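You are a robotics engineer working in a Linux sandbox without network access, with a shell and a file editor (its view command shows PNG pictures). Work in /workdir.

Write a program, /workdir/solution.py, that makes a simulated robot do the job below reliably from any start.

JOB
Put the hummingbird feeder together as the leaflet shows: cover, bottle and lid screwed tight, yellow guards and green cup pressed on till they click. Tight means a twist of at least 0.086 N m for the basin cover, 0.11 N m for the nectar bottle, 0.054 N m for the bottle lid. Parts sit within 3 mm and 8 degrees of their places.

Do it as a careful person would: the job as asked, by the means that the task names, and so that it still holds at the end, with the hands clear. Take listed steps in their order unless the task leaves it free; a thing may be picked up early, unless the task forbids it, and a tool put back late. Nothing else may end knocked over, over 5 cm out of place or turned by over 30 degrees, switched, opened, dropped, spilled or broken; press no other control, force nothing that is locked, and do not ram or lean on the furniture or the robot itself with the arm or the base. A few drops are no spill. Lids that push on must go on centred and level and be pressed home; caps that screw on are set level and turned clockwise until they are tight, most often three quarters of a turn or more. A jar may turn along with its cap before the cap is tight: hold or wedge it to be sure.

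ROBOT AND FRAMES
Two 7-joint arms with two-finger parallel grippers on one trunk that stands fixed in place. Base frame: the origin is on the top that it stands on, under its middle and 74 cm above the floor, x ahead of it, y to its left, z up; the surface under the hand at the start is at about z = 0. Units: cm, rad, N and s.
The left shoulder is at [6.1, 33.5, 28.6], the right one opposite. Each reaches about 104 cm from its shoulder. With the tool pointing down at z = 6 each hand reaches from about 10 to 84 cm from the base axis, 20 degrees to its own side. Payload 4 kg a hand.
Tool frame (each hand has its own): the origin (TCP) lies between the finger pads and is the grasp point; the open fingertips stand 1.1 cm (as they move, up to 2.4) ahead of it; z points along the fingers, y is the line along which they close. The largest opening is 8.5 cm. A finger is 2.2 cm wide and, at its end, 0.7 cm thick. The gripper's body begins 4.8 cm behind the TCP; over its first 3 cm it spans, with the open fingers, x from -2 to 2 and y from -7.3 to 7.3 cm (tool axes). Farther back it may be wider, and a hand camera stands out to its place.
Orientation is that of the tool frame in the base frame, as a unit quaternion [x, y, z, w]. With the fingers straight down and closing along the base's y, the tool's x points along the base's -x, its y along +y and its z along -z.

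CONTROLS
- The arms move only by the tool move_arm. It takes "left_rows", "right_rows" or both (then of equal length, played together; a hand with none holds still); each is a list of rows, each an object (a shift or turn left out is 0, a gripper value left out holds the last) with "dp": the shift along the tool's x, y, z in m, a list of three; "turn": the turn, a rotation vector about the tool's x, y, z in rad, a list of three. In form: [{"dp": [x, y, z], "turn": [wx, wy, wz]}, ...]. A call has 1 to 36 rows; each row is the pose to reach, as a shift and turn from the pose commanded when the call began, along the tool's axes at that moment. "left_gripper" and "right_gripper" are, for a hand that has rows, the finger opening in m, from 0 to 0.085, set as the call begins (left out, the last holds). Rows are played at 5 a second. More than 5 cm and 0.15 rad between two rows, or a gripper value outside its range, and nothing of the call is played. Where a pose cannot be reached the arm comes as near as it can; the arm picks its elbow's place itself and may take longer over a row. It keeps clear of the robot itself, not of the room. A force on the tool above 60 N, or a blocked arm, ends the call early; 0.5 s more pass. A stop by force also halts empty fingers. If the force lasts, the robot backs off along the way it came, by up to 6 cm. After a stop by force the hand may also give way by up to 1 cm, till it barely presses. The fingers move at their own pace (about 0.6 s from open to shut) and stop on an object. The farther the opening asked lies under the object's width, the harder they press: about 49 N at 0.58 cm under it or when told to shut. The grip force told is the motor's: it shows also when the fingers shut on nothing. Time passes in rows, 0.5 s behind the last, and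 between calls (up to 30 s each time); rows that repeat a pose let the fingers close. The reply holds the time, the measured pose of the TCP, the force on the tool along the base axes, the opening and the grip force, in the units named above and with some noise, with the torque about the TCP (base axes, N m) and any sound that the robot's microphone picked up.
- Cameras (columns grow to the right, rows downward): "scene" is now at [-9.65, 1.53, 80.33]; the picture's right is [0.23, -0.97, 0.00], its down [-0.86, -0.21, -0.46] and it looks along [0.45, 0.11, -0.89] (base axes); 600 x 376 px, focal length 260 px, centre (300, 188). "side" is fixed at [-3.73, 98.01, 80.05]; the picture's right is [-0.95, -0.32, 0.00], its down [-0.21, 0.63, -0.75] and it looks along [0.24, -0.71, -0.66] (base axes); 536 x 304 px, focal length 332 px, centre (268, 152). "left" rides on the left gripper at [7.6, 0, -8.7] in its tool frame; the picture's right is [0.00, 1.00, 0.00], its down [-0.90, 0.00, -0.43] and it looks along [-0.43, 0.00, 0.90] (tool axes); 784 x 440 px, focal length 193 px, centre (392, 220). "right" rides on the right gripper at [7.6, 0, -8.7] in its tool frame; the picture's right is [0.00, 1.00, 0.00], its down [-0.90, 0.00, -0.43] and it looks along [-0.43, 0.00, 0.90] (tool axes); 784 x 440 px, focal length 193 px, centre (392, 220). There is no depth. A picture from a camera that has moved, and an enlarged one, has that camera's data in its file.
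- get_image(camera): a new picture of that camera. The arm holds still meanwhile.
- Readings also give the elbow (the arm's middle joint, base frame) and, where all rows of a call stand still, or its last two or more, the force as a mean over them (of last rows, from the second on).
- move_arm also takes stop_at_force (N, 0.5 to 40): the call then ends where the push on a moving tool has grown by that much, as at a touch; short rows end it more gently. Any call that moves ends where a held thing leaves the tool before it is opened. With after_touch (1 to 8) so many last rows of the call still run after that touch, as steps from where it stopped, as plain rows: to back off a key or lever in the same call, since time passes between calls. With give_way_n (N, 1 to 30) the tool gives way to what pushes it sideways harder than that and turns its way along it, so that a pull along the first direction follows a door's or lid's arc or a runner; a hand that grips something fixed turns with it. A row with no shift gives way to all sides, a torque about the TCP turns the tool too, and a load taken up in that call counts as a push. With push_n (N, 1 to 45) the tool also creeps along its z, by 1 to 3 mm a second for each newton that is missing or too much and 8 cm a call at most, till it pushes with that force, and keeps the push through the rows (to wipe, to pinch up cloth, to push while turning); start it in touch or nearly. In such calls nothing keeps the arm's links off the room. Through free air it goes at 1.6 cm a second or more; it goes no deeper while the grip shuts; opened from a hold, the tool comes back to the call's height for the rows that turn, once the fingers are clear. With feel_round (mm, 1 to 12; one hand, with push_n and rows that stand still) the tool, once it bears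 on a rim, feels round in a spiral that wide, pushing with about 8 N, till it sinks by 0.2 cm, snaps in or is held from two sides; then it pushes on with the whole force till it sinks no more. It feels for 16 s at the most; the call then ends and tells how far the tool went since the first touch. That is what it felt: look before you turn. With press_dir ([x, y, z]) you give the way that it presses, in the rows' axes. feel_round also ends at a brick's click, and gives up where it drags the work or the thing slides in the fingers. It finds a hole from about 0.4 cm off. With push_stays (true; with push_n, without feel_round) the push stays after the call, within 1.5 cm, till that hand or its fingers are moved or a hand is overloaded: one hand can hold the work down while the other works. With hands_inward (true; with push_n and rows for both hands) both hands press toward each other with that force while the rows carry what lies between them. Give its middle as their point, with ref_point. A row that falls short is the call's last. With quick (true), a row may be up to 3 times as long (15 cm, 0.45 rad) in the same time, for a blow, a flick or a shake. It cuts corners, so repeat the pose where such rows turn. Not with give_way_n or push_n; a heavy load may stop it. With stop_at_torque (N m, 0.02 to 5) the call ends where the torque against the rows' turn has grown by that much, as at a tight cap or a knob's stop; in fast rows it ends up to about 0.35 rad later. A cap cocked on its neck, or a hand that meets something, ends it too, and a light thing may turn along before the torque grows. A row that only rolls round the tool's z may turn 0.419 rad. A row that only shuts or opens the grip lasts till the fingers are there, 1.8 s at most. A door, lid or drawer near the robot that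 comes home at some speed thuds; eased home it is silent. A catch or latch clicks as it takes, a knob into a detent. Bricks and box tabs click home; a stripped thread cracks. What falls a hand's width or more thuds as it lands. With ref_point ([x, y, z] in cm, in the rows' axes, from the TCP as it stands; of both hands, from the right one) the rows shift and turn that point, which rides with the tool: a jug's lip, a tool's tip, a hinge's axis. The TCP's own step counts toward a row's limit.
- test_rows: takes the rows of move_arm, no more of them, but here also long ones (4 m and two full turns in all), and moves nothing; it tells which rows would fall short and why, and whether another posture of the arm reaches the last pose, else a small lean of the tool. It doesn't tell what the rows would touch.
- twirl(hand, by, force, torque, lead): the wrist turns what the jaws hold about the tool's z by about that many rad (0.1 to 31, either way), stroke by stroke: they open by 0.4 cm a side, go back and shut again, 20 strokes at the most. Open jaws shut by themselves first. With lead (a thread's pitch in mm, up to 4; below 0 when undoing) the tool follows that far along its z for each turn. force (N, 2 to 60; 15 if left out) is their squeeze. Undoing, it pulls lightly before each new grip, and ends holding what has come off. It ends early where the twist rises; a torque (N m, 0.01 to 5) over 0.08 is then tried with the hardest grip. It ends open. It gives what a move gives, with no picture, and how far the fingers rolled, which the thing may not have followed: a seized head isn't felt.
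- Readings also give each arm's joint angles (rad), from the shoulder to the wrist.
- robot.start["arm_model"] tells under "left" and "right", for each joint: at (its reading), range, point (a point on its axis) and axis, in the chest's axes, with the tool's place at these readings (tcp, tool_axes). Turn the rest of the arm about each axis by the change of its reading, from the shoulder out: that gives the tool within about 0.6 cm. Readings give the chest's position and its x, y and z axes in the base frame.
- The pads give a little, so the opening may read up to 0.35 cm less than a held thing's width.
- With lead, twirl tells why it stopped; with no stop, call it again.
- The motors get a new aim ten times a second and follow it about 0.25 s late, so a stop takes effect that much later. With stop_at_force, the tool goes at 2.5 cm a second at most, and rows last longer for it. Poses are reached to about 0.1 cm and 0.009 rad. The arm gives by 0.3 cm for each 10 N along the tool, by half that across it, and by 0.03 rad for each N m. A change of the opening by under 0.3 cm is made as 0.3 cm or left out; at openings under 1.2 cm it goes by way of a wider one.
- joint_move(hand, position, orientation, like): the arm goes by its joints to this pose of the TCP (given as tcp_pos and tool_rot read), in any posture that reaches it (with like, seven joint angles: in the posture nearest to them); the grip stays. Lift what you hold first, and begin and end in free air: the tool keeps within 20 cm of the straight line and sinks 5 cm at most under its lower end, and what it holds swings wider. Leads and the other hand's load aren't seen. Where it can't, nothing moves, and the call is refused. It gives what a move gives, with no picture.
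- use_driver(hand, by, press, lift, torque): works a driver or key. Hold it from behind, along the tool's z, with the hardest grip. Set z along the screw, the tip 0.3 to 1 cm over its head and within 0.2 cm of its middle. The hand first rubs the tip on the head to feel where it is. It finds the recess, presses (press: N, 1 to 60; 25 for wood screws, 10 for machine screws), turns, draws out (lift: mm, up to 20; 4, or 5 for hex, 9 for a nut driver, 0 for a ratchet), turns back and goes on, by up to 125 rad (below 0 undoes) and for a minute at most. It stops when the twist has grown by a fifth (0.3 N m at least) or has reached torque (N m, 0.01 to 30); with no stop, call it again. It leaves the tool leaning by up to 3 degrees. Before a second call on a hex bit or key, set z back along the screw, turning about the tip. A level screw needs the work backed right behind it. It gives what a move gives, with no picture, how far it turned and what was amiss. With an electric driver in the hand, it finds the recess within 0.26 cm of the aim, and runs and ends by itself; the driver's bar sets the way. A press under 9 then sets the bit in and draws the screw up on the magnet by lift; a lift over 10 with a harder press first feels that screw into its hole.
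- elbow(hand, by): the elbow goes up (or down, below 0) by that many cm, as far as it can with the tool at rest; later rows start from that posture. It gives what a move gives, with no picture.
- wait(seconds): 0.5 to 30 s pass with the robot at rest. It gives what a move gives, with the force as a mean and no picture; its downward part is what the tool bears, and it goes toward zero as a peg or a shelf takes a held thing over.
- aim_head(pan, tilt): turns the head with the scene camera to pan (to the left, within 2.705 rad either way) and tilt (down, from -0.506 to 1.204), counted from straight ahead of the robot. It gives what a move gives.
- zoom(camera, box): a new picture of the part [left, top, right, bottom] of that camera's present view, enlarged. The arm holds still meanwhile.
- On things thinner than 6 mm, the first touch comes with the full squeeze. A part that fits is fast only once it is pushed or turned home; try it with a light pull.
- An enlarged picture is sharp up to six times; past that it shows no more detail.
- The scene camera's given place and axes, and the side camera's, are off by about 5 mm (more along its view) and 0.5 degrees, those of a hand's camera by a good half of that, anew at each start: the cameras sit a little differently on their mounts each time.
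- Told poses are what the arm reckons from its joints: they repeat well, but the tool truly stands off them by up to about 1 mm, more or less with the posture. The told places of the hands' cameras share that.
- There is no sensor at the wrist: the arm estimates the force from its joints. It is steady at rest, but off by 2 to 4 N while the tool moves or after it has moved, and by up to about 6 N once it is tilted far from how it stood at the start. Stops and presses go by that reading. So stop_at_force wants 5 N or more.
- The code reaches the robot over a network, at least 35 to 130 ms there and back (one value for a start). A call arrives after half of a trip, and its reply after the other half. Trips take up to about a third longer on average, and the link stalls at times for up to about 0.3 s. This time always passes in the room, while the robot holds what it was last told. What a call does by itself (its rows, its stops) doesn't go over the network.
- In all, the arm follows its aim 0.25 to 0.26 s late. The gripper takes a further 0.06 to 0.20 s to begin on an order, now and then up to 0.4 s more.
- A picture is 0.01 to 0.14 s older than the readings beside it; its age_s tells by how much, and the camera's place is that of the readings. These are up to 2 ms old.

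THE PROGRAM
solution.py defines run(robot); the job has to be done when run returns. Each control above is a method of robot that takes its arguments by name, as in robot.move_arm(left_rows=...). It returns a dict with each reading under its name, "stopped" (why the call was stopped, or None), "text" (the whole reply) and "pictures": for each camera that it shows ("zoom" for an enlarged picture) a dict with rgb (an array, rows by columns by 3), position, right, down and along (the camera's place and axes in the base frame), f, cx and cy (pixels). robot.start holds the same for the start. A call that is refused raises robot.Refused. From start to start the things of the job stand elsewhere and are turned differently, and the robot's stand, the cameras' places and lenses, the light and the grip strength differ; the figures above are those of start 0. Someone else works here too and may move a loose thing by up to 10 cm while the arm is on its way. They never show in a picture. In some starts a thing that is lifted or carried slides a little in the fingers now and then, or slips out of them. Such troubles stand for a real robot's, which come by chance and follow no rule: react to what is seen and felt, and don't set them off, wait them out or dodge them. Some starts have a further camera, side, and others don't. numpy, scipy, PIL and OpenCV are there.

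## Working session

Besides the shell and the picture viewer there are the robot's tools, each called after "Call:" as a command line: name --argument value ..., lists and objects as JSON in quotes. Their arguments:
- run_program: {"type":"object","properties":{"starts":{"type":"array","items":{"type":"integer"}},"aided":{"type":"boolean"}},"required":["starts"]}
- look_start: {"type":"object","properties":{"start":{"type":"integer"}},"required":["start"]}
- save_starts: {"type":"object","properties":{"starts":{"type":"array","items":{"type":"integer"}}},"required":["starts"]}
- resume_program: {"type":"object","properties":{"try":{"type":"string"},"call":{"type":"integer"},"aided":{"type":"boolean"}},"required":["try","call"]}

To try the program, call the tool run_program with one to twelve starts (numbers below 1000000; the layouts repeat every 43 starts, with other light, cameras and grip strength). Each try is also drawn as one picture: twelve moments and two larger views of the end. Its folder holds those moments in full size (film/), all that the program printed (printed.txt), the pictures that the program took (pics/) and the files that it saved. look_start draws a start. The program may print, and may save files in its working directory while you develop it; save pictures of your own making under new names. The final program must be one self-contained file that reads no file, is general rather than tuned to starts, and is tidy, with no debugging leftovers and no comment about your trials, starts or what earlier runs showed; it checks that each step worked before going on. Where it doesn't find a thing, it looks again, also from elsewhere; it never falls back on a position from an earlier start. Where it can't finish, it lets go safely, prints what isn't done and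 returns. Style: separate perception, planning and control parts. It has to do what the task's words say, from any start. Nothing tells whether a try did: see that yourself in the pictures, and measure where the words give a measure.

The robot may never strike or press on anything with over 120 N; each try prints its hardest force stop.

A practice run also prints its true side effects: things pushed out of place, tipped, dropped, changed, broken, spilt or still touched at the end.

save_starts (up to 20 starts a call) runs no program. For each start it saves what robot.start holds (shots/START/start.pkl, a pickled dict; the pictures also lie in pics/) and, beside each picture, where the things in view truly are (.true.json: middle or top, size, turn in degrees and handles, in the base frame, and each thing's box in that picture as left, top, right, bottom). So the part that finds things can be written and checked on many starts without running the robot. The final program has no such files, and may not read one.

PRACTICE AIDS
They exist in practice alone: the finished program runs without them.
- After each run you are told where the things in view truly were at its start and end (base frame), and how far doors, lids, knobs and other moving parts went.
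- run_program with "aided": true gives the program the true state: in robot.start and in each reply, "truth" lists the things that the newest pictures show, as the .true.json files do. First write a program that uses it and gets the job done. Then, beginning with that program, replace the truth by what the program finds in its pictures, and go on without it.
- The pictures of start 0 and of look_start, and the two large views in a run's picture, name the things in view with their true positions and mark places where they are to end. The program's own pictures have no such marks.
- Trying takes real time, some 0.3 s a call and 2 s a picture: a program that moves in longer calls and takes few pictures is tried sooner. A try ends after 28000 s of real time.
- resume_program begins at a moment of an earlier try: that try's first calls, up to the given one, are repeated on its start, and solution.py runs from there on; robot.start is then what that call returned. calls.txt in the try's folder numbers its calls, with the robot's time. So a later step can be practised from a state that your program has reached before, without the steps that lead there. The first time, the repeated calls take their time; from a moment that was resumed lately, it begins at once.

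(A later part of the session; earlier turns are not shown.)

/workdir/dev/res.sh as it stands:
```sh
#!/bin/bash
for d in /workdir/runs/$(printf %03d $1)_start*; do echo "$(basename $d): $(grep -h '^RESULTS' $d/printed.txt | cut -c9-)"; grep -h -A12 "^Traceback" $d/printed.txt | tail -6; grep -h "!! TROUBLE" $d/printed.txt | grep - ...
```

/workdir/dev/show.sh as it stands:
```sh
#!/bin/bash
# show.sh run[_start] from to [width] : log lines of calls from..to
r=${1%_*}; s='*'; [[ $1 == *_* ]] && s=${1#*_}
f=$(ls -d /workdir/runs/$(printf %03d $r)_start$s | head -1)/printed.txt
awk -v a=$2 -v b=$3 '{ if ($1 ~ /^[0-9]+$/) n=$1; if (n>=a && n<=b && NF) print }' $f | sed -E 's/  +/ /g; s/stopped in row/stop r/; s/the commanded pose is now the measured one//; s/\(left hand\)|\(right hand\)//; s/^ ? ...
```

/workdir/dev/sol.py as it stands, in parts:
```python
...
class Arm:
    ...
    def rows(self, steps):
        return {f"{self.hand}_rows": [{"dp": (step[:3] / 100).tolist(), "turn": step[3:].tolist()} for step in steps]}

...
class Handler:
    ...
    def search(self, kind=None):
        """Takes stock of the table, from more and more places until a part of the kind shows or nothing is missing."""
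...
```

```bash
cd /workdir; dev/res.sh 68 900; for s in 59 18 63 27 71 30 80 38; do echo -n "$s: "; grep -c "heard" runs/068_start$s/printed.txt; grep -h "heard" runs/068_start$s/printed.txt | sed -E 's/^ *([0-9]+) .*heard: ([^|]*).*/\1:\2/' | tr '\n' ' ' | cut -c1-400; echo; done
```

```text
068_start18: 
41 the fingers missed the feeder basin|81 what the left hand held slipped out of it|174 the port flower doesn't sit in its place|391 the seal ring doesn't sit in its place|540 the ant moat doesn't find its way onto the f|
068_start27: 

068_start30: 

068_start38: 
377 the seal ring doesn't sit in its place|412 the left arm has no clear way|
068_start59: 
328 the seal ring doesn't sit in its place|
068_start63: 
359 what the right hand held slipped out of it|
068_start71: 
260 the bee guard doesn't find its way onto the |366 what the left hand held slipped out of it|
068_start80: 
368 the seal ring slipped out of the fingers|485 the seal ring doesn't sit in its place|
59: 5
211:snap 241:snap 269:snap 296:snap 480:snap 

18: 5
271:snap 300:snap 329:snap 354:snap 572:snap 

63: 5
213:snap 240:snap 269:snap 295:snap 505:snap 

27: 5
188:snap 219:snap 249:snap 281:snap 449:snap 

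71: 5
199:snap 229:snap 290:snap 315:snap 514:snap 

30: 5
201:snap 229:snap 256:snap 282:snap 448:snap 

80: 5
195:snap 223:snap 251:snap 293:snap 662:snap 

38: 5
214:snap 257:snap 286:snap 335:snap 541:snap 
```

```bash
cd /workdir && for x in "59 308 345" "38 357 395" "18 371 391"; do set -- $x; echo "== $1"; dev/show.sh 68_$1 $2 $3 175 | grep -v "fit_held\|^[0-9]* > \(confirm\|sight_f\|line_up\|empty\|find_f\)\|next_move\|likely"; done
```

```text
== 59
308 . r 5r [33.45,5.73,9.25] F [-1.6,0.6,-1.1] Tz -0.11 w 3.04 g 1.6 
309 . r J [47.64,0.73,9.03] F [-1.9,1.9,-0.9] Tz -0.05 w 3.04 g 1.1 
310 < track_feeder True cover [50.53 -2.03] z2.58 y1 t0.0 s0.82 TRUE [50.5,-2.0] y1.0 t0 z[2.6,5.5] best 0.79 
310 < line_up P([50.5 -2.01 1.98] y-44) 
310 > insert P([50.5 -2.01 1.98] y-44)
311 . r 2r [50.51,-1.99,8.98] F [0.1,0.4,0.1] Tz -0.09 w 3.04 g 1.4 
312 . r 2r [50.45,-1.92,7.85] F [0.2,1.3,-0.9] Tz -0.02 w 3.04 g 1.9 
313 . r 5r [50.52,-2.02,7.81] F [-1.2,1.0,0.3] Tz -0.03 w 3.04 g 1.4 
314 . r 2r [50.54,-2.03,7.38] F [0.3,0.0,1.7] Tz 0.05 w 3.04 g 0.8 
315 . r 4r {gripper: 0.0345} [50.5,-2.06,7.07] F [0.8,0.1,0.7] Tz 0.07 w 3.47 g 0.6 
316 . r 2r {gripper: 0.045} [50.5,-2.06,7.06] F [0.9,0.2,0.8] Tz 0.07 w 4.48 g 0.0 
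317 . r 4r [50.53,-2.08,11.56] F [-1.0,0.7,-2.1] Tz -0.06 w 4.45 g 0.0 
317 > inspect ring [50.52 -2.08] z3.80 y-37 t0.0 s1.39 TRUE [50.5,-2.0] y-134.0 t14 z[4.2,5.6]
318 < track_feeder True cover [50.55 -2.05] z2.58 y1 t0.0 s0.82 TRUE [50.5,-2.0] y1.0 t0 z[2.6,5.5] best 0.75 
318 < fit_seated ring [50.32 -1.84] z3.80 y-37 t0.0 s0.39 TRUE [50.5,-2.0] y-134.0 t14 z[4.2,5.6] 
318 > track_down ring [50.32 -1.84] z3.80 y-37 t0.0 s1.39 TRUE [50.5,-2.0] y-134.0 t14 z[4.2,5.6]
319 . r J [45.34,0.98,16.04] F [0.0,0.3,-0.3] Tz -0.1 w 4.48 g 0.1 
320 < track_feeder True cover [50.54 -2.03] z2.58 y1 t0.0 s0.82 TRUE [50.5,-2.0] y1.0 t0 z[2.6,5.5] best 0.89 
321 . r J [45.29,10.57,21.93] F [-0.8,-1.0,-1.3] Tz 0.0 w 4.48 g 0.1 
323 . r J [45.3,-14.28,21.97] F [0.2,0.7,1.1] Tz -0.19 w 4.48 g 0.0 
325 . r J [42.34,1.9,15.06] F [-2.0,0.1,-0.5] Tz -0.06 w 4.48 g 0.0 
327 . r J [49.88,-11.25,15.09] F [-2.3,0.4,0.4] Tz -0.06 w 4.48 g 0.0 
328 < examine ring [50.54 -2.06] z4.76 y-2 t13.8 s0.71 TRUE [50.5,-2.0] y-134.0 t14 z[4.2,5.6] 
328 < track_down None ring [50.54 -2.06] z4.76 y-2 t13.8 s1.39 TRUE [50.5,-2.0] y-134.0 t14 z[4.2,5.6] (1.8s cpu)
328 !! TROUBLE inspect the seal ring doesnt sit in its place
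328 > mount seal ring
328 > level_seal ring [50.54 -2.06] z4.76 y-2 t13.8 s1.39 TRUE [50.5,-2.0] y-134.0 t14 z[4.2,5.6]
329 . r J [32.78,-7.84,76.1] F [0.3,0.9,-1.7] Tz -0.05 w 4.48 g 0.0 
330 . l 2r {gripper: 0.045} [42.64,32.85,76.09] F [-0.2,-0.4,0.6] Tz -0.01 w 4.52 g 0.0 
331 . l J [50.38,-1.93,10.67] F [-1.3,0.3,0.7] Tz -0.02 w 4.52 g 0.0 
332 < lies_as_thought True 
333 . l 1r [50.44,-1.95,8.26] F [0.3,-1.4,1.2] Tz -0.06 w 4.52 g 0.1 
334 . l 4r {saf: 8.0} [50.28,-1.8,6.6] F [-0.5,-0.9,0.4] Tz -0.05 w 4.52 g 0.1 
335 . l 5r {gripper: 0.034} [50.32,-1.84,6.68] F [0.3,-1.9,1.1] Tz -0.1 w 4.0 g 21.0 
336 . l 3r [50.07,-1.47,6.89] F [-1.6,0.7,1.3] Tz -0.06 w 4.0 g 21.2 
337 . l 8r [50.07,-1.53,6.59] F [-0.1,1.0,1.8] Tz -0.08 w 4.0 g 20.9 
338 . l 3r {saf: 5} [50.06,-1.54,6.3] F [-1.4,2.0,4.9] Tz -0.1 w 4.0 g 21.1 
339 . l 2r {gripper: 0.045} [50.1,-1.53,6.2] F [-0.8,0.3,3.1] Tz -0.16 w 4.52 g 0.7 
340 . l 4r [49.52,-0.9,10.64] F [-0.5,-0.8,0.8] Tz 0.02 w 4.48 g 0.1 
340 > inspect ring [50.49 -1.99] z3.80 y-3 t0.0 s1.39 TRUE [50.4,-2.0] y-134.0 t0 z[3.8,4.2]
341 < track_feeder True cover [50.49 -1.95] z2.58 y0 t0.0 s0.82 TRUE [50.4,-1.9] y1.0 t0 z[2.6,5.5] best 0.76 
341 < fit_seated ring [50.52 -2. ] z3.80 y-3 t0.0 s0.79 TRUE [50.4,-2.0] y-134.0 t0 z[3.8,4.2] 
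341 < inspect None ring [50.49 -1.95] z3.80 y-3 t0.0 s1.39 TRUE [50.4,-2.0] y-134.0 t0 z[3.8,4.2] 
341 > mount nectar bottle
341 > fetch bottle [ 19.1 -14.07] z2.60 y-0 t90.0 s1.18 TRUE [19.0,-14.0] y-6.0 t90 z[0.0,5.2]
342 . l 3r {gripper: 0.0652} [49.54,-0.93,10.64] F [-0.4,-0.7,0.7] Tz 0.01 w 6.61 g 0.0 
343 . l J [49.53,-0.84,17.63] F [0.2,-0.4,1.6] Tz -0.13 w 6.61 g 0.0 
344 . l J [27.14,-14.12,9.7] F [-0.9,-1.1,1.7] Tz -0.29 w 6.61 g 0.0 
345 < update 
 bottle [ 18.93 -14. ] z2.60 y-0 t90.0 s1.18 TRUE [19.0,-14.0] y-6.0 t90 z[0.0,5.2] missing [] 
345 > close_on bottle [ 18.93 -14. ] z2.60 y-0 t90.0 s1.18 TRUE [19.0,-14.0] y-6.0 t90 z[0.0,5.2] P([-0.07 0. 9.86] y180)
== 38
357 . l J [40.22,11.73,9.01] F [0.2,-1.0,0.7] Tz -0.23 w 3.05 g 1.8 
358 < track_feeder True cover [44.27 11.12] z2.58 y37 t0.0 s1.80 TRUE [44.2,11.2] y-143.0 t0 z[2.6,5.5] best 0.87 
358 < line_up P([44.26 11.16 2.02] y-8) 
358 > insert P([44.26 11.16 2.02] y-8)
359 . l 2r [44.26,11.09,9.04] F [-0.1,0.1,0.7] Tz -0.04 w 3.05 g 1.3 
360 . l 2r [44.21,11.16,7.86] F [0.9,-1.6,2.9] Tz 0.07 w 3.05 g 1.4 
361 . l 5r [44.29,11.15,7.91] F [-0.5,-0.1,-0.8] Tz 0.13 w 3.05 g 1.8 
362 . l 5r [44.28,11.17,7.87] F [1.8,-0.9,-0.3] Tz -0.02 w 3.05 g 1.7 
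363 . l 3r [44.27,11.18,7.45] F [1.3,-1.0,0.7] Tz 0.02 w 3.05 g 1.6 
364 . l 4r {gripper: 0.0345} [44.25,11.17,7.1] F [1.2,-1.3,1.3] Tz 0.05 w 3.48 g 0.5 
365 . l 2r {gripper: 0.045} [44.25,11.16,7.09] F [0.9,-2.0,1.2] Tz 0.06 w 4.56 g 0.1 
366 . l 4r [44.25,11.18,11.59] F [0.4,-1.1,-2.3] Tz -0.09 w 4.56 g 0.0 
366 > inspect ring [44.27 11.13] z3.80 y-43 t0.0 s1.00 TRUE [44.3,11.1] y-96.0 t22 z[3.9,6.3]
367 < track_feeder True cover [44.25 11.08] z2.58 y37 t0.0 s1.80 TRUE [44.2,11.1] y-143.0 t0 z[2.6,5.5] best 0.82 
367 < fit_seated ring [43.93 11.07] z3.80 y-43 t0.0 s0.49 TRUE [44.3,11.1] y-96.0 t22 z[3.9,6.3] 
367 > track_down ring [43.93 11.07] z3.80 y-43 t0.0 s1.00 TRUE [44.3,11.1] y-96.0 t22 z[3.9,6.3]
368 . l J [38.23,11.06,16.04] F [2.3,-1.6,0.3] Tz 0.09 w 4.56 g 0.1 
369 < track_feeder True cover [44.25 11.05] z2.58 y37 t0.0 s1.80 TRUE [44.2,11.1] y-143.0 t0 z[2.6,5.5] best 0.92 
370 . l J [38.93,23.51,21.97] F [1.0,-2.5,0.0] Tz -0.11 w 4.56 g 0.2 
372 . l J [38.91,-1.34,21.97] F [1.3,-1.6,0.4] Tz -0.12 w 4.56 g 0.0 
374 . l J [39.3,18.63,15.15] F [1.7,-2.2,-1.0] Tz -0.08 w 4.56 g 0.1 
376 . l J [39.27,3.37,15.05] F [1.0,1.4,-0.2] Tz 0.06 w 4.56 g 0.1 
377 < examine ring [44.3 10.99] z4.99 y-59 t22.4 s0.68 TRUE [44.3,11.1] y-96.0 t22 z[3.9,6.3] 
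377 < track_down None ring [44.3 10.99] z4.99 y-59 t22.4 s1.00 TRUE [44.3,11.1] y-96.0 t22 z[3.9,6.3] (1.8s cpu)
377 !! TROUBLE inspect the seal ring doesnt sit in its place
377 > mount seal ring
377 > level_seal ring [44.3 10.99] z4.99 y-59 t22.4 s1.00 TRUE [44.3,11.1] y-96.0 t22 z[3.9,6.3]
378 . l J [42.64,32.84,76.1] F [2.0,-0.1,-0.6] Tz 0.11 w 4.56 g 0.0 
379 . r 3r {gripper: 0.045} [32.76,-7.92,76.08] F [-3.3,1.1,0.1] Tz -0.31 w 4.48 g 0.1 
380 . r J [44.02,11.19,10.86] F [1.0,1.6,-1.2] Tz 0.08 w 4.48 g 0.1 
381 < lies_as_thought True 
382 . r 1r [44.01,11.22,8.57] F [-0.5,0.1,-0.7] Tz -0.03 w 4.48 g 0.1 
383 . r 5r {saf: 8.0} [44.02,11.18,6.83] F [-0.1,-0.1,2.0] Tz 0.13 w 4.48 g 0.0 
384 . r 5r {gripper: 0.034} [44.0,11.17,6.77] F [-0.8,0.6,0.1] Tz 0.08 w 4.0 g 27.2 
385 . r 5r [43.38,11.71,6.77] F [-0.1,-0.9,0.5] Tz -0.06 w 4.0 g 27.1 
386 . r 8r [43.53,11.65,6.53] F [-1.9,2.5,-0.1] Tz -0.09 w 4.0 g 27.3 
387 . r 3r {saf: 5} [43.53,11.66,6.26] F [-1.5,2.4,0.6] Tz -0.03 w 4.0 g 27.1 stop r 3 : the force on the tool changed by as much as was asked; the commanded pose now lies on 
388 . r 1r {saf: 5} [43.53,11.67,6.26] F [-2.3,1.5,3.8] Tz -0.04 w 4.0 g 26.9 
389 . r 2r {gripper: 0.045} [43.52,11.72,6.2] F [-1.1,3.4,3.3] Tz -0.11 w 4.48 g 0.1 
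390 . r 4r [42.34,12.49,10.61] F [2.3,1.1,-0.9] Tz -0.27 w 4.48 g 0.1 
390 > inspect ring [44.31 11.09] z3.80 y-58 t0.0 s1.00 TRUE [44.0,10.9] y-94.0 t0 z[3.8,4.2]
391 < track_feeder True cover [44.05 10.91] z2.58 y35 t0.0 s1.80 TRUE [44.1,10.9] y-145.0 t0 z[2.6,5.5] best 0.88 
391 < fit_seated ring [44.02 10.89] z3.80 y-58 t0.0 s0.53 TRUE [44.0,10.9] y-94.0 t0 z[3.8,4.2] 
391 > track_down ring [44.02 10.89] z3.80 y-58 t0.0 s1.00 TRUE [44.0,10.9] y-94.0 t0 z[3.8,4.2]
392 . r J [44.04,4.9,16.04] F [-1.5,2.1,-1.3] Tz -0.09 w 4.48 g 0.0 
393 < track_feeder True cover [44.03 10.86] z2.58 y35 t0.0 s1.80 TRUE [44.1,10.9] y-145.0 t0 z[2.6,5.5] best 0.95 
394 . r J [31.6,5.88,22.05] F [0.4,1.2,0.5] Tz 0.14 w 4.48 g 0.1 
== 18
371 . r 2r [30.11,12.39,7.8] F [-3.1,-0.6,0.2] Tz -0.14 w 3.03 g 1.3 
372 . r 5r [30.06,12.42,7.84] F [0.1,-0.9,-0.1] Tz -0.03 w 3.03 g 1.1 
373 . r 5r [29.95,12.41,7.84] F [-0.8,-2.4,-0.9] Tz -0.28 w 3.03 g 1.5 
374 . r 5r [29.94,12.37,7.85] F [-0.4,-0.8,0.2] Tz -0.33 w 3.03 g 1.2 
375 . r 5r [30.02,12.49,7.85] F [-0.8,-1.2,-2.9] Tz -0.24 w 3.03 g 1.3 
376 . r 5r [30.03,12.4,7.82] F [-2.6,-2.9,-0.8] Tz -0.07 w 3.03 g 0.9 
377 . r 3r [30.03,12.41,7.38] F [0.4,-1.0,2.6] Tz -0.14 w 3.03 g 1.3 
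378 . r 4r {gripper: 0.0345} [30.02,12.35,7.01] F [-0.5,-1.2,-1.5] Tz -0.15 w 3.45 g 0.8 
379 . r 2r {gripper: 0.045} [30.02,12.35,7.0] F [-0.5,-1.1,-1.5] Tz -0.16 w 4.56 g 0.1 
380 . r 4r [30.01,12.39,11.5] F [-0.7,-0.9,-0.2] Tz 0.02 w 4.56 g 0.0 
380 > inspect ring [29.95 12.36] z3.80 y23 t0.0 s1.27 TRUE [29.9,12.4] y-95.0 t12 z[4.2,5.7]
381 < track_feeder True cover [29.97 12.42] z2.58 y-51 t0.0 s0.88 TRUE [29.9,12.4] y39.0 t0 z[2.6,5.5] best 0.73 
381 < fit_seated ring [29.42 12.43] z3.80 y23 t0.0 s0.40 TRUE [29.9,12.4] y-95.0 t12 z[4.2,5.7] 
381 > track_down ring [29.42 12.43] z3.80 y23 t0.0 s1.27 TRUE [29.9,12.4] y-95.0 t12 z[4.2,5.7]
382 . r J [23.87,12.38,16.06] F [-1.6,-1.7,0.2] Tz -0.06 w 4.56 g 0.1 
383 < track_feeder True cover [29.81 12.39] z2.58 y-51 t0.0 s0.88 TRUE [29.9,12.4] y39.0 t0 z[2.6,5.5] best 0.92 
384 . r J [18.85,20.63,21.96] F [-1.0,0.1,-0.4] Tz -0.14 w 4.56 g 0.0 
386 . r J [31.29,-0.81,22.01] F [-1.4,-0.8,1.0] Tz -0.05 w 4.56 g 0.0 
388 . r J [20.92,11.86,15.0] F [0.3,-1.7,1.2] Tz -0.06 w 4.56 g 0.0 
390 . r J [34.13,4.24,15.06] F [-0.8,-0.1,-1.3] Tz -0.16 w 4.56 g 0.1 
391 < examine ring [30.02 12.45] z4.87 y-3 t12.6 s0.56 TRUE [29.9,12.4] y-95.0 t12 z[4.2,5.7] 
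391 < track_down None ring [30.02 12.45] z4.87 y-3 t12.6 s1.27 TRUE [29.9,12.4] y-95.0 t12 z[4.2,5.7] (1.7s cpu)
391 !! TROUBLE inspect the seal ring doesnt sit in its place
391 > mount seal ring
391 > level_seal ring [30.02 12.45] z4.87 y-3 t12.6 s1.27 TRUE [29.9,12.4] y-95.0 t12 z[4.2,5.7]
```

```bash
cd /workdir && for x in "18 24 42" "18 153 164" "18 520 552" "71 243 262"; do set -- $x; echo "== $1"; dev/show.sh 68_$1 $2 $3 165 | grep -v "^[0-9]* > \(confirm\|sight_f\|line_up\|empty\|find_f\|fetch\|mount\)\|next_move\|likely\|< update\| J "; done
```

```text
== 18
25 < survey None basi[31. 21.]1.7 ring[30. 44.]1.7 cove[28. 65.]0.9 lid[ 56. -16.]1.8 bott[ 38. -16.]1.3 moat[ 14. -21.]1.3 bloc[47. 16.]1.7 ring[48. 14.]1.3 flow[45
25 < clear_basin Move(right c3.4 lean0 goal [30. 14. 0.]) 
26 . r 6r {gripper: 0.012} [32.75,-7.93,76.08] F [3.1,1.1,-0.1] Tz 0.1 w 1.17 g 0.1 
 basin [30.59 20.77] z0.00 y0 t0.0 s1.73 TRUE [30.5,20.8] y-164.0 t0 z[0.0,3.4]
 guard [19.95 25.35] z0.00 y0 t0.0 s1.35 TRUE [19.9,25.4] y-57.0 t0 z[0.0,1.4] missing [] 
28 < clear_basin Move(right c3.1 lean0 goal [30. 14. 0.]) 
28 > close_on basin [30.59 20.77] z0.00 y0 t0.0 s1.73 TRUE [30.5,20.8] y-164.0 t0 z[0.0,3.4] P([-3.85 3.85 4.33] y45)
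29 . r 1r [26.84,24.58,10.46] F [-0.2,0.8,1.5] Tz -0.1 w 1.17 g 0.2 
30 . r 10r {saf: 12} [26.68,24.64,5.9] F [-0.9,-1.1,-0.3] Tz -0.19 w 1.17 g 0.0 
31 . r 4r {saf: 10} [26.63,24.64,5.77] F [0.3,-1.4,1.2] Tz -0.15 w 1.17 g 0.2 stop r 4 : the force on the tool changed by as much as was asked; the commanded pose no
32 . r 4r {saf: 10} [26.65,24.66,5.77] F [0.0,-0.9,1.6] Tz -0.13 w 1.17 g 0.1 stop r 3 : the force on the tool changed by as much as was asked; the commanded pose no
33 . r 2r [26.75,24.58,10.29] F [-0.4,-0.4,-0.6] Tz -0.16 w 1.17 g 0.1 
33 > track_down basin [30.59 20.77] z0.00 y0 t0.0 s1.73 TRUE [33.4,26.4] y-164.0 t0 z[0.0,3.4]
41 < examine basin [33.51 26.33] z0.00 y120 t0.0 s0.89 TRUE [33.4,26.4] y-164.0 t0 z[0.0,3.4] (1.2s cpu)
41 < track_down None basin [33.51 26.33] z0.00 y120 t0.0 s1.73 TRUE [33.4,26.4] y-164.0 t0 z[0.0,3.4] (2.2s cpu)
41 !! TROUBLE close_on the fingers missed the feeder basin
41 < clear_basin Move(right c3.3 lean0 goal [30. 14. 0.]) 
== 18
155 < track_feeder True cover [30.01 14.05] z2.58 y-61 t0.0 s0.88 TRUE [30.1,14.0] y29.0 t0 z[2.6,5.5] best 0.87 
155 < fit_held flower [32.76 7.67] z6.87 y42 t0.4 s0.52 TRUE [32.7,8.0] y-78.0 t1 z[7.2,8.0] in tool [-0.34 -0.03 2.43] was [-0.01 -0. 2.45] rot [-0. -0.05 0.08] 
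155 < fit_held flower [32.7 8.01] z7.32 y42 t0.4 s0.62 TRUE [32.7,8.0] y-78.0 t1 z[7.2,8.0] in tool [ 0. -0.02 1.98] was [-0.01 -0. 2.45] rot [-0.01 -0.03 -0.02] 
155 < line_up P([32.12 10.55 2.43] y102) 
155 > insert P([32.12 10.55 2.43] y102)
156 . l 2r [32.12,10.56,9.38] F [1.0,0.4,-2.0] Tz -0.07 w 2.73 g 18.7 
157 . l 2r [32.16,10.53,8.2] F [1.0,-1.5,-1.0] Tz -0.07 w 2.73 g 18.8 
158 . l 10r {saf: 6} [32.13,10.54,7.45] F [-1.1,0.4,-1.4] Tz -0.14 w 2.73 g 18.8 stop r 6 : the force on the tool changed by as much as was asked; the commanded pose
159 . l 7r {saf: 6} [32.17,10.49,7.45] F [0.8,1.2,-2.7] Tz -0.09 w 2.73 g 19.0 stop r 3 : the force on the tool changed by as much as was asked; the commanded pose n
160 . l 4r {push_n: 9,feel_round: 4} [31.96,10.13,7.02] F [-2.3,-0.1,5.4] Tz -0.46 w 2.73 g 19.1 the left tool went since the first touch: [-0.21,-0.36,-0.42]
161 . l 3r {push_n: 3} [31.99,10.2,7.04] F [-1.7,0.9,1.2] Tz -0.38 w 2.73 g 18.9 
162 . l 2r {gripper: 0.0357} [32.01,10.2,6.91] F [-1.4,-0.1,-1.2] Tz -0.38 w 3.63 g 0.1 
163 . l 4r [32.05,10.21,11.41] F [-0.6,-0.9,-1.5] Tz -0.41 w 3.63 g 0.2 
163 > inspect flower [32.03 9.87] z3.80 y42 t0.0 s1.70 TRUE [31.8,10.2] y-81.0 t42 z[3.4,6.6]
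164 < track_feeder True cover [29.78 12.46] z2.58 y-53 t0.0 s0.88 TRUE [29.8,12.5] y36.0 t0 z[2.6,5.5] best 0.86 
164 < fit_seated flower [32.27 8.87] z3.80 y47 t0.0 s0.20 TRUE [31.8,10.2] y-81.0 t42 z[3.4,6.6] 
164 > track_down flower [32.27 8.87] z3.80 y47 t0.0 s1.70 TRUE [31.8,10.2] y-81.0 t42 z[3.4,6.6]
== 18
520 . l 4r [30.52,12.73,24.01] F [-0.7,-0.6,-2.7] Tz -0.1 w 4.8 g 29.8 
521 . l 2r [30.58,12.71,22.78] F [0.2,-0.2,-1.7] Tz -0.18 w 4.8 g 29.7 
522 . l 5r [30.56,12.68,22.87] F [0.3,0.3,-2.3] Tz -0.33 w 4.8 g 30.0 
523 . l 5r [30.59,12.73,22.82] F [0.5,0.8,-1.8] Tz -0.2 w 4.8 g 30.2 
524 . l 7r {saf: 6} [30.58,12.7,22.32] F [-0.4,1.5,-1.7] Tz -0.22 w 4.8 g 29.5 stop r 6 : the force on the tool changed by as much as was asked; the commanded pose n
525 . l 4r {saf: 6} [30.58,12.71,22.32] F [-0.1,1.6,-1.2] Tz -0.24 w 4.8 g 29.2 stop r 3 : the force on the tool changed by as much as was asked; the commanded pose 
526 . l 4r {push_n: 9} [30.65,12.65,22.28] F [-1.1,1.6,8.3] Tz -0.24 w 4.77 g 29.5 
527 . l 3r {push_n: 3} [30.64,12.66,22.29] F [-0.2,0.6,1.8] Tz -0.23 w 4.77 g 29.2 
528 . l 3r [30.52,12.78,23.7] F [-0.7,0.1,-1.6] Tz -0.2 w 4.77 g 29.0 
530 < track_feeder True cover [30.62 12.77] z2.58 y-52 t0.0 s0.88 TRUE [30.5,12.6] y-29.0 t0 z[2.6,5.5] best 0.80 
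530 < track_top True lid [30.4 12.75] z15.80 y68 t0.0 s1.80 TRUE [30.5,12.6] y110.0 t0 z[15.8,18.2] best 0.95 
530 < fit_held moat [26.19 4.71] z19.73 y-75 t0.8 s0.45 TRUE [26.4,4.7] y105.0 t5 z[19.7,26.7] in tool [-0.32 -0.08 4.25] was [-0.14 -0.07 4.27] rot [ 0.05 -0.39 -0.
530 < fit_held moat [26.3 4.7] z19.91 y-75 t0.9 s0.46 TRUE [26.4,4.7] y105.0 t5 z[19.7,26.7] in tool [-0.19 -0.08 4.07] was [-0.14 -0.07 4.27] rot [ 0.06 -0.02 -0. ]
530 < line_up P([30.72 12.66 4.25] y0) 
530 > insert P([30.72 12.66 4.25] y0)
531 . l 4r [30.8,12.76,23.93] F [-1.0,0.3,-1.2] Tz -0.12 w 4.77 g 29.5 
532 . l 2r [30.69,12.63,22.71] F [0.6,0.4,-0.9] Tz -0.18 w 4.77 g 29.4 
533 . l 5r [30.78,12.6,22.82] F [-0.1,1.0,-2.2] Tz -0.08 w 4.77 g 29.1 
534 . l 5r [30.66,12.64,22.86] F [0.6,0.2,-2.0] Tz -0.13 w 4.77 g 29.2 
535 . l 5r [30.7,12.67,22.83] F [1.3,2.0,-3.3] Tz -0.02 w 4.77 g 29.2 
536 . l 7r {saf: 6} [30.71,12.7,22.28] F [1.3,0.8,-2.1] Tz -0.03 w 4.77 g 29.1 stop r 6 : the force on the tool changed by as much as was asked; the commanded pose n
537 . l 4r {saf: 6} [30.73,12.67,22.28] F [1.1,0.4,-2.0] Tz -0.09 w 4.77 g 29.2 stop r 3 : the force on the tool changed by as much as was asked; the commanded pose 
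538 . l 4r {push_n: 9} [30.79,12.58,22.21] F [0.7,0.2,8.2] Tz 0.0 w 4.77 g 28.4 
539 . l 3r {push_n: 3} [30.77,12.59,22.22] F [2.0,-0.6,1.7] Tz 0.02 w 4.77 g 28.3 
540 . l 3r [30.64,12.8,23.74] F [-1.7,0.6,-3.2] Tz -0.36 w 4.77 g 28.3 
540 !! TROUBLE mount the ant moat doesnt find its way onto the feeder
540 > set_down P([22. -2. 0.] y0)
544 < fit_held moat [21.97 -1.97] z5.02 y-0 t1.1 s0.48 TRUE [22.0,-1.7] y180.0 t6 z[5.0,12.1] in tool [-0.44 -0.09 4.24] was [-0.32 -0.08 4.25] rot [ 0.1 -1.24 -0. ]
544 < fit_held moat [22.05 -1.66] z5.49 y-0 t0.7 s0.65 TRUE [22.0,-1.7] y180.0 t6 z[5.0,12.1] in tool [-0.1 -0.08 3.76] was [-0.32 -0.08 4.25] rot [ 0.07 -0.8 -0. ] 
545 . l 1r [22.06,-2.03,7.57] F [-0.8,0.4,-3.1] Tz -0.18 w 4.77 g 28.5 
546 . l 11r {saf: 8.0} [22.04,-1.98,4.14] F [-0.8,1.0,-1.4] Tz -0.31 w 4.77 g 29.2 stop r 11 : the force on the tool changed by as much as was asked; the commanded p
547 . l 2r {saf: 8.0} [22.05,-2.0,4.13] F [0.0,0.7,-2.2] Tz -0.35 w 4.77 g 28.6 stop r 2 : the force on the tool changed by as much as was asked; the commanded pose 
548 . l 3r {gripper: 0.0637} [22.05,-2.0,4.13] F [0.0,0.6,-2.5] Tz -0.36 w 6.36 g 0.1 
549 . l 6r [21.99,-1.98,11.13] F [0.2,0.9,-2.5] Tz -0.21 w 6.36 g 0.1 
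 moat [21.63 -1.99] z0.00 y0 t0.0 s1.27 TRUE [21.7,-2.0] y-180.0 t0 z[0.0,6.6] missing [] 
551 . l 1r [21.69,-2.0,10.2] F [0.8,-0.2,-2.0] Tz -0.1 w 6.36 g 0.0 
 moat [21.63 -2.01] z0.00 y0 t0.0 s1.27 TRUE [21.7,-2.0] y-180.0 t0 z[0.0,6.6] missing [] 
552 > close_on moat [21.63 -2.01] z0.00 y0 t0.0 s1.27 TRUE [21.7,-2.0] y-180.0 t0 z[0.0,6.6] P([0. 0. 4.2] y75)
== 71
243 . r 1r [35.61,-16.89,9.18] F [2.9,1.3,0.1] Tz 0.02 w 1.48 g 17.7 
244 . r 2r [35.5,-17.0,8.08] F [1.3,2.8,1.4] Tz 0.06 w 1.48 g 17.5 
245 . r 5r [35.54,-17.03,8.08] F [0.5,1.9,-0.7] Tz 0.0 w 1.48 g 17.3 
246 . r 5r [35.56,-16.97,8.1] F [2.3,1.7,0.5] Tz -0.04 w 1.48 g 17.4 
247 . r 6r {saf: 6} [35.49,-16.96,7.37] F [1.4,1.5,1.6] Tz 0.06 w 1.48 g 17.3 stop r 6 : the force on the tool changed by as much as was asked; the commanded pose no
248 . r 2r {saf: 6} [35.5,-16.95,7.37] F [1.7,1.0,1.6] Tz 0.07 w 1.48 g 17.4 stop r 2 : the force on the tool changed by as much as was asked; the commanded pose now
249 . r 4r {push_n: 9,feel_round: 2} [35.51,-17.01,7.32] F [4.1,4.5,7.8] Tz -0.05 w 1.48 g 17.6 the right tool went since the first touch: [-0.01,-0.08,-0.03]
250 . r 3r {push_n: 3} [35.42,-17.01,7.33] F [3.9,5.4,4.4] Tz -0.05 w 1.48 g 18.0 
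251 . r 4r [35.32,-17.12,9.08] F [1.4,1.0,-0.2] Tz -0.06 w 1.48 g 17.3 
252 . r 1r [34.3,-16.18,9.17] F [2.0,2.0,0.7] Tz 0.06 w 1.48 g 17.7 
253 < track_feeder True cover [ 38.49 -20.01] z2.58 y49 t0.0 s1.14 TRUE [38.6,-20.0] y49.0 t0 z[2.6,5.5] best 0.84 
253 < fit_held guard [ 34.32 -16.2 ] z6.85 y-168 t0.4 s0.96 TRUE [34.3,-16.1] y169.0 t0 z[6.6,8.0] in tool [0.03 0.01 2.32] was [0.13 0.01 2.32] rot [ 0. -0.01 -0. ]
253 < fit_held guard [ 34.26 -16.17] z6.75 y-168 t0.4 s0.95 TRUE [34.3,-16.1] y169.0 t0 z[6.6,8.0] in tool [-0.05 0.01 2.42] was [0.13 0.01 2.32] rot [ 0. -0. -0.] 
253 < line_up P([ 35.15 -17.1 2.32] y-33) 
253 > insert P([ 35.15 -17.1 2.32] y-33)
254 . r 1r [35.17,-17.09,9.21] F [1.0,1.7,0.7] Tz -0.12 w 1.48 g 17.1 
255 . r 2r [35.14,-17.1,8.06] F [1.2,1.6,0.4] Tz -0.07 w 1.48 g 17.4 
256 . r 6r {saf: 6} [35.16,-17.14,7.34] F [0.5,1.9,1.3] Tz -0.08 w 1.48 g 16.9 stop r 6 : the force on the tool changed by as much as was asked; the commanded pose n
257 . r 2r {saf: 6} [35.17,-17.11,7.34] F [1.8,2.7,2.2] Tz -0.12 w 1.48 g 17.3 stop r 2 : the force on the tool changed by as much as was asked; the commanded pose n
258 . r 4r {push_n: 9,feel_round: 2} [35.15,-17.18,7.31] F [2.9,4.3,6.9] Tz 0.05 w 1.48 g 17.2 the right tool went since the first touch: [-0.03,-0.08,-0.01]
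259 . r 3r {push_n: 3} [34.99,-17.3,7.3] F [3.0,3.4,3.1] Tz 0.01 w 1.48 g 17.2 
260 . r 4r [35.09,-17.23,9.13] F [0.9,1.6,-0.6] Tz -0.02 w 1.48 g 17.6 
260 !! TROUBLE mount the bee guard doesnt find its way onto the feeder
260 > set_down P([34. -4. 0.] y0)
```

```bash
cd /workdir && cat > dev/s_held.py <<'E'
import re,glob,sys
import numpy as np
name=sys.argv[1]; rows=[]
for f in sorted(glob.glob('runs/0[6-9][0-9]_start*/printed.txt')):
    prev=None
    for l in open(f):
        m=re.search(r'^ *(\d+) .*fit_held %s \[ *(\S+) +(\S+) *\] z(\S+) y\S+ t(\S+) s(\S+) TRUE \[(\S+), (\S+)\] y\S+ t(\d+) z\[(\S+), (\S+)\] in tool \[ *(\S+) +(\S+) +(\S+) *\]'%name,l)
        if not m: continue
        v=[float(x) for x in m.groups()]
        if prev and prev[0]==v[0]:
            e=lambda u:np.hypot(u[1]-u[6],u[2]-u[7])
            rows.append((f[5:-12],int(v[0]),prev[5],v[5],round(v[13]-prev[13],2),round(prev[3]-prev[9],2),round(v[3]-v[9],2),round(e(prev),2),round(e(v),2),v[8])); prev=None
        else: prev=v
print(len(rows),'run call sfirm sloose slid zerr_firm zerr_loose xy_firm xy_loose tilt')
for r in rows:
    if abs(r[4])>0.25 or abs(r[5])>0.2: print(*r)
E
python3 dev/s_held.py flower | head -50
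```

```text
145 run call sfirm sloose slid zerr_firm zerr_loose xy_firm xy_loose tilt
061_start10 173 0.68 0.68 -0.28 -0.01 0.27 0.13 0.08 0.0
061_start12 147 0.86 0.83 0.42 0.0 -0.42 0.05 0.32 0.0
061_start12 186 0.77 0.75 0.32 0.0 -0.17 0.16 0.51 0.0
061_start14 135 0.66 0.65 -0.08 0.27 0.35 0.17 0.23 0.0
061_start17 106 0.69 0.65 -0.31 0.07 0.38 0.07 0.2 0.0
061_start17 125 0.63 0.68 -0.13 -0.22 -0.09 0.16 0.05 0.0
061_start17 142 0.83 0.87 -0.37 -0.01 0.36 0.04 0.23 0.0
061_start17 177 0.72 0.78 0.26 0.01 -0.25 0.04 0.25 0.0
061_start2 142 0.82 0.85 -0.37 0.05 0.42 0.09 0.19 0.0
061_start2 158 0.81 0.89 -0.32 0.01 0.33 0.04 0.23 0.0
061_start2 177 0.79 0.8 -0.3 0.0 0.3 0.01 0.21 0.0
061_start4 175 0.9 0.89 -0.29 -0.02 0.27 0.14 0.13 0.0
062_start10 187 0.65 0.68 -0.26 -0.02 0.24 0.04 0.18 0.0
062_start12 144 0.88 0.85 0.41 0.0 -0.41 0.07 0.37 0.0
062_start12 147 0.76 0.81 -0.22 -0.36 -0.14 0.35 0.18 0.0
062_start12 162 0.93 0.93 0.69 0.28 -0.41 0.32 0.22 0.0
062_start12 165 0.77 0.77 -0.25 -0.39 -0.14 0.34 0.17 0.0
062_start12 180 0.91 0.93 0.37 0.0 -0.37 0.02 0.31 0.0
062_start12 201 0.95 0.86 0.31 -0.07 -0.38 0.11 0.36 0.0
062_start2 130 0.49 0.68 -0.43 -0.04 0.39 0.09 0.25 0.0
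062_start2 148 0.81 0.85 -0.27 0.0 0.27 0.07 0.15 0.0
062_start2 200 0.9 0.84 -0.44 0.02 0.46 0.1 0.23 0.0
062_start2 221 0.43 0.6 -0.43 -0.14 0.29 0.23 0.11 0.0
062_start2 238 0.74 0.72 -0.34 0.03 0.37 0.04 0.21 0.0
062_start25 145 0.12 0.25 0.77 0.0 -0.72 0.25 0.06 0.0
062_start7 176 0.55 0.57 -0.28 0.05 0.33 0.01 0.21 1.0
065_start19 187 0.63 0.73 -0.49 -0.03 0.46 0.04 0.37 179.0
065_start19 382 0.65 0.65 -0.46 0.25 0.71 0.03 0.33 10.0
065_start19 397 0.75 0.76 0.27 0.0 -0.27 0.1 0.31 0.0
065_start23 132 0.88 0.96 -0.27 0.01 0.28 0.06 0.25 0.0
065_start23 165 0.73 0.75 -0.37 -0.01 0.36 0.13 0.14 0.0
065_start9 122 0.68 0.72 -0.26 0.05 0.31 0.13 0.11 180.0
065_start9 214 0.48 0.53 -0.31 -0.05 0.26 0.04 0.21 0.0
066_start26 232 0.5 0.6 -0.31 -0.01 0.3 0.04 0.2 0.0
066_start31 145 0.62 0.68 -0.32 0.04 0.36 0.03 0.2 179.0
066_start31 182 0.77 0.75 -0.29 0.09 0.38 0.04 0.17 1.0
066_start31 200 0.71 0.84 0.26 0.06 -0.2 0.06 0.26 1.0
068_start18 155 0.52 0.62 -0.45 -0.33 0.12 0.34 0.01 1.0
068_start18 218 0.76 0.78 -0.29 0.02 0.31 0.05 0.23 0.0
068_start27 142 0.74 0.75 -0.27 0.01 0.28 0.1 0.2 0.0
068_start27 157 0.84 0.84 -0.3 0.08 0.38 0.09 0.14 0.0
068_start38 103 0.7 0.77 -0.39 -0.07 0.32 0.15 0.16 0.0
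068_start71 110 0.65 0.66 -0.36 0.08 0.44 0.05 0.22 1.0
068_start80 125 0.48 0.59 -0.28 0.05 0.33 0.03 0.26 0.0
068_start80 141 0.71 0.69 -0.38 -0.12 0.26 0.09 0.2 0.0
068_start80 160 0.57 0.79 -0.26 0.02 0.28 0.13 0.08 0.0
```

Call:
run_program --starts '[107,115,118,119,121,122,125,127,128,129,130,131]' --aided true

```text
start 107: the program ran to its end; ended at 862 s after 506 calls; force stops 0; side effects: none; picture: runs/069_start107/film.png
truly, at the start (base frame, cm): feeder basin middle [34.4, 32.8, 1.7], turned 97.0 degrees; perch ring middle [29.2, 53.5, 0.5], turned -70.0 degrees; port flower middle [9.1, 24.0, 0.4], turned -80.0 degrees; port flower middle [44.3, 16.6, 0.4], turned -126.0 degrees; port flower middle [41.1, 3.8, 0.4], turned 118.0 degrees; port flower middle [6.0, 9.6, 0.4], turned 81.0 degrees; seal ring middle [33.6, 17.2, 1.5], turned -94.0 degrees; basin cover middle [33.3, 75.4, 1.5], turned 0.0 degrees; bee guard middle [22.8, 20.9, 0.7], turned 141.0 degrees; bee guard middle [14.6, 21.9, 0.7], turned 151.0 degrees; bee guard middle [25.0, -11.9, 0.7], turned -107.0 degrees; bee guard middle [34.0, 8.2, 0.7], turned -137.0 degrees; nectar bottle middle [26.1, -19.6, 2.6], turned -26.0 degrees; bottle lid middle [25.9, 2.2, 1.2], turned 96.0 degrees; ant moat middle [50.1, 9.1, 2.4], turned 76.0 degrees; leaflet middle [56.3, 52.9, 13.3], turned -86.0 degrees
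truly, at the end (base frame, cm): feeder basin middle [46.7, -8.6, 1.7], turned 12.0 degrees; perch ring middle [46.7, -8.7, 2.1], turned -173.0 degrees; port flower middle [43.5, -11.6, 4.2], turned -94.0 degrees; port flower middle [49.7, -11.8, 4.2], turned 92.0 degrees; port flower middle [49.8, -5.6, 4.2], turned 44.0 degrees; port flower middle [43.6, -5.4, 4.2], turned -48.0 degrees; seal ring middle [46.7, -8.6, 4.0], turned -179.0 degrees; basin cover middle [46.7, -8.6, 4.0], turned -137.0 degrees; bee guard middle [43.5, -11.6, 5.3], turned 63.0 degrees; bee guard middle [43.7, -5.4, 5.3], turned 86.0 degrees; bee guard middle [49.9, -5.6, 5.3], turned -138.0 degrees; bee guard middle [49.7, -11.8, 5.3], turned 89.0 degrees; nectar bottle middle [46.7, -8.6, 10.4], turned -118.0 degrees; bottle lid middle [46.7, -8.6, 17.0], turned 119.0 degrees; ant moat middle [46.7, -8.6, 20.5], turned 133.0 degrees
79 -2.601 
 505  853.7   < track_feeder True cover [46.7 -8.7] z2.58 y-72 t0.0 s0.90 TRUE [46.7, -8.6] y-137.0 t0 z[2.6, 5.5] best 0.91 
 505  853.7  > empty_hand
 506  862.0    . r J  [32.75, -7.86, 76.09] F [0.7, -0.9, 0.3] Tz 0.18 w 6.4 g 0.1 q3,7 -0.124 -0.012 
                                                                                                                                                                                                                                                                                                                                                                                                                                                                                                                                                                                                                                                                                                                                                                                                                                                                                                                                                                                                                                                                                                                                                                                                                                                     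                                                                                                                                                                                                                                                                                                                                                                                                                                                                                                                                                                                                                                                                                                                                                                                                                                                                                                                                                                                                                                   
END calls 506 t 862.0 mounted 15

start 115: the program ran to its end; ended at 745 s after 433 calls; force stops 0; side effects: none; picture: runs/069_start115/film.png
truly, at the start (base frame, cm): feeder basin middle [40.8, 12.8, 1.7], turned 141.0 degrees; perch ring middle [20.6, 22.5, 0.5], turned -89.0 degrees; port flower middle [24.7, 1.7, 0.4], turned 142.0 degrees; port flower middle [29.3, -11.4, 0.4], turned -142.0 degrees; port flower middle [21.2, -25.2, 0.4], turned -132.0 degrees; port flower middle [27.2, -5.5, 0.4], turned -57.0 degrees; seal ring middle [41.2, -5.1, 1.5], turned -107.0 degrees; basin cover middle [22.2, 58.4, 1.5], turned 67.0 degrees; bee guard middle [23.7, -20.0, 0.7], turned -92.0 degrees; bee guard middle [43.9, -26.7, 0.7], turned 140.0 degrees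; bee guard middle [51.0, -24.4, 0.7], turned 94.0 degrees; nectar bottle middle [35.6, -33.8, 2.6], turned -34.0 degrees; bottle lid middle [13.4, 3.1, 1.2], turned -53.0 degrees; ant moat middle [55.0, -9.4, 2.4], turned 46.0 degrees; leaflet middle [62.4, 33.0, 13.3], turned -90.0 degrees; drying block middle [41.2, -5.1, 0.7], turned -107.0 degrees
truly, at the end (base frame, cm): feeder basin middle [36.0, 12.6, 1.7], turned 83.0 degrees; perch ring middle [36.0, 12.5, 2.1], turned 168.0 degrees; port flower middle [40.2, 13.8, 4.2], turned 92.0 degrees; port flower middle [34.7, 16.8, 4.2], turned -31.0 degrees; port flower middle [37.3, 8.4, 4.2], turned -176.0 degrees; seal ring middle [36.0, 12.5, 4.0], turned 150.0 degrees; basin cover middle [36.0, 12.6, 4.0], turned 16.0 degrees; bee guard middle [34.8, 16.8, 5.3], turned 162.0 degrees; bee guard middle [40.2, 13.8, 5.3], turned -66.0 degrees; bee guard middle [37.3, 8.4, 5.3], turned 104.0 degrees; nectar bottle middle [36.0, 12.6, 10.4], turned -106.0 degrees; bottle lid middle [36.0, 12.6, 17.0], turned -29.0 degrees; ant moat middle [36.0, 12.6, 20.5], turned -119.0 degrees
.037 -1.379 
 432  740.0   < track_feeder True cover [35.94 12.54] z2.58 y-8 t0.0 s1.35 TRUE [36.0, 12.6] y16.0 t0 z[2.6, 5.5] best 0.79 
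 432  740.0  > empty_hand
 433  744.9    . l J  [42.7, 32.81, 76.14] F [0.6, 0.2, -0.2] Tz -0.08 w 6.43 g 0.1 q3,7 0.077 0.003 
                                                                                                                                                                                                                                                                                                                                                                                                                                                                                                                                                                                                                                                                                                                                                                                                                                                                                                                                                                                                                                                                                                                                                                                                                                                                                                                                                                                                                                                                                                                                                                                                                                                                                                                                                                                                                                                                                                                                                                                                                                                                                                                                                                                                                                                                                        
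END calls 433 t 744.9 mounted 15

start 118: the program ran to its end; ended at 788 s after 465 calls; force stops 0; side effects: none; picture: runs/069_start118/film.png
truly, at the start (base frame, cm): feeder basin middle [13.8, 16.4, 1.7], turned -10.0 degrees; perch ring middle [34.4, 34.4, 0.5], turned -177.0 degrees; port flower middle [15.4, -19.6, 0.4], turned -18.0 degrees; port flower middle [40.4, -9.9, 0.4], turned -12.0 degrees; port flower middle [56.0, 9.0, 0.4], turned 141.0 degrees; port flower middle [28.7, 5.4, 0.4], turned -66.0 degrees; seal ring middle [45.5, 11.1, 1.5], turned -82.0 degrees; basin cover middle [26.0, 68.1, 1.5], turned -155.0 degrees; bee guard middle [16.3, -12.2, 0.7], turned -12.0 degrees; bee guard middle [40.3, 21.0, 0.7], turned -12.0 degrees; bee guard middle [32.8, -14.4, 0.7], turned 32.0 degrees; bee guard middle [11.3, -1.8, 0.7], turned 134.0 degrees; nectar bottle middle [36.9, -28.2, 2.6], turned -46.0 degrees; bottle lid middle [48.1, -8.4, 1.2], turned 42.0 degrees; ant moat middle [49.7, -18.5, 2.4], turned -45.0 degrees; leaflet middle [58.6, 43.6, 13.3], turned -94.0 degrees
truly, at the end (base frame, cm): feeder basin middle [26.8, -5.1, 1.7], turned -98.0 degrees; perch ring middle [26.9, -5.2, 2.1], turned 128.0 degrees; port flower middle [25.3, -1.0, 4.2], turned 92.0 degrees; port flower middle [22.7, -6.6, 4.2], turned 123.0 degrees; port flower middle [30.9, -3.6, 4.2], turned -118.0 degrees; seal ring middle [26.8, -5.1, 4.0], turned 153.0 degrees; basin cover middle [26.8, -5.1, 4.0], turned 19.0 degrees; bee guard middle [22.6, -6.5, 5.3], turned -40.0 degrees; bee guard middle [25.3, -0.9, 5.3], turned -12.0 degrees; bee guard middle [31.0, -3.6, 5.3], turned -25.0 degrees; nectar bottle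 middle [26.8, -5.1, 10.4], turned 138.0 degrees; bottle lid middle [26.8, -5.1, 17.0], turned 141.0 degrees; ant moat middle [26.8, -5.1, 20.5], turned 172.0 degrees
.143 0.621 
 464  784.0   < track_feeder True cover [26.86 -5.09] z2.58 y-99 t0.0 s0.85 TRUE [26.8, -5.1] y19.0 t0 z[2.6, 5.5] best 0.77 
 464  784.0  > empty_hand
 465  788.5    . r J  [32.78, -7.89, 76.09] F [0.5, 3.5, -1.5] Tz -0.51 w 6.35 g 0.0 q3,7 -0.049 0.0 
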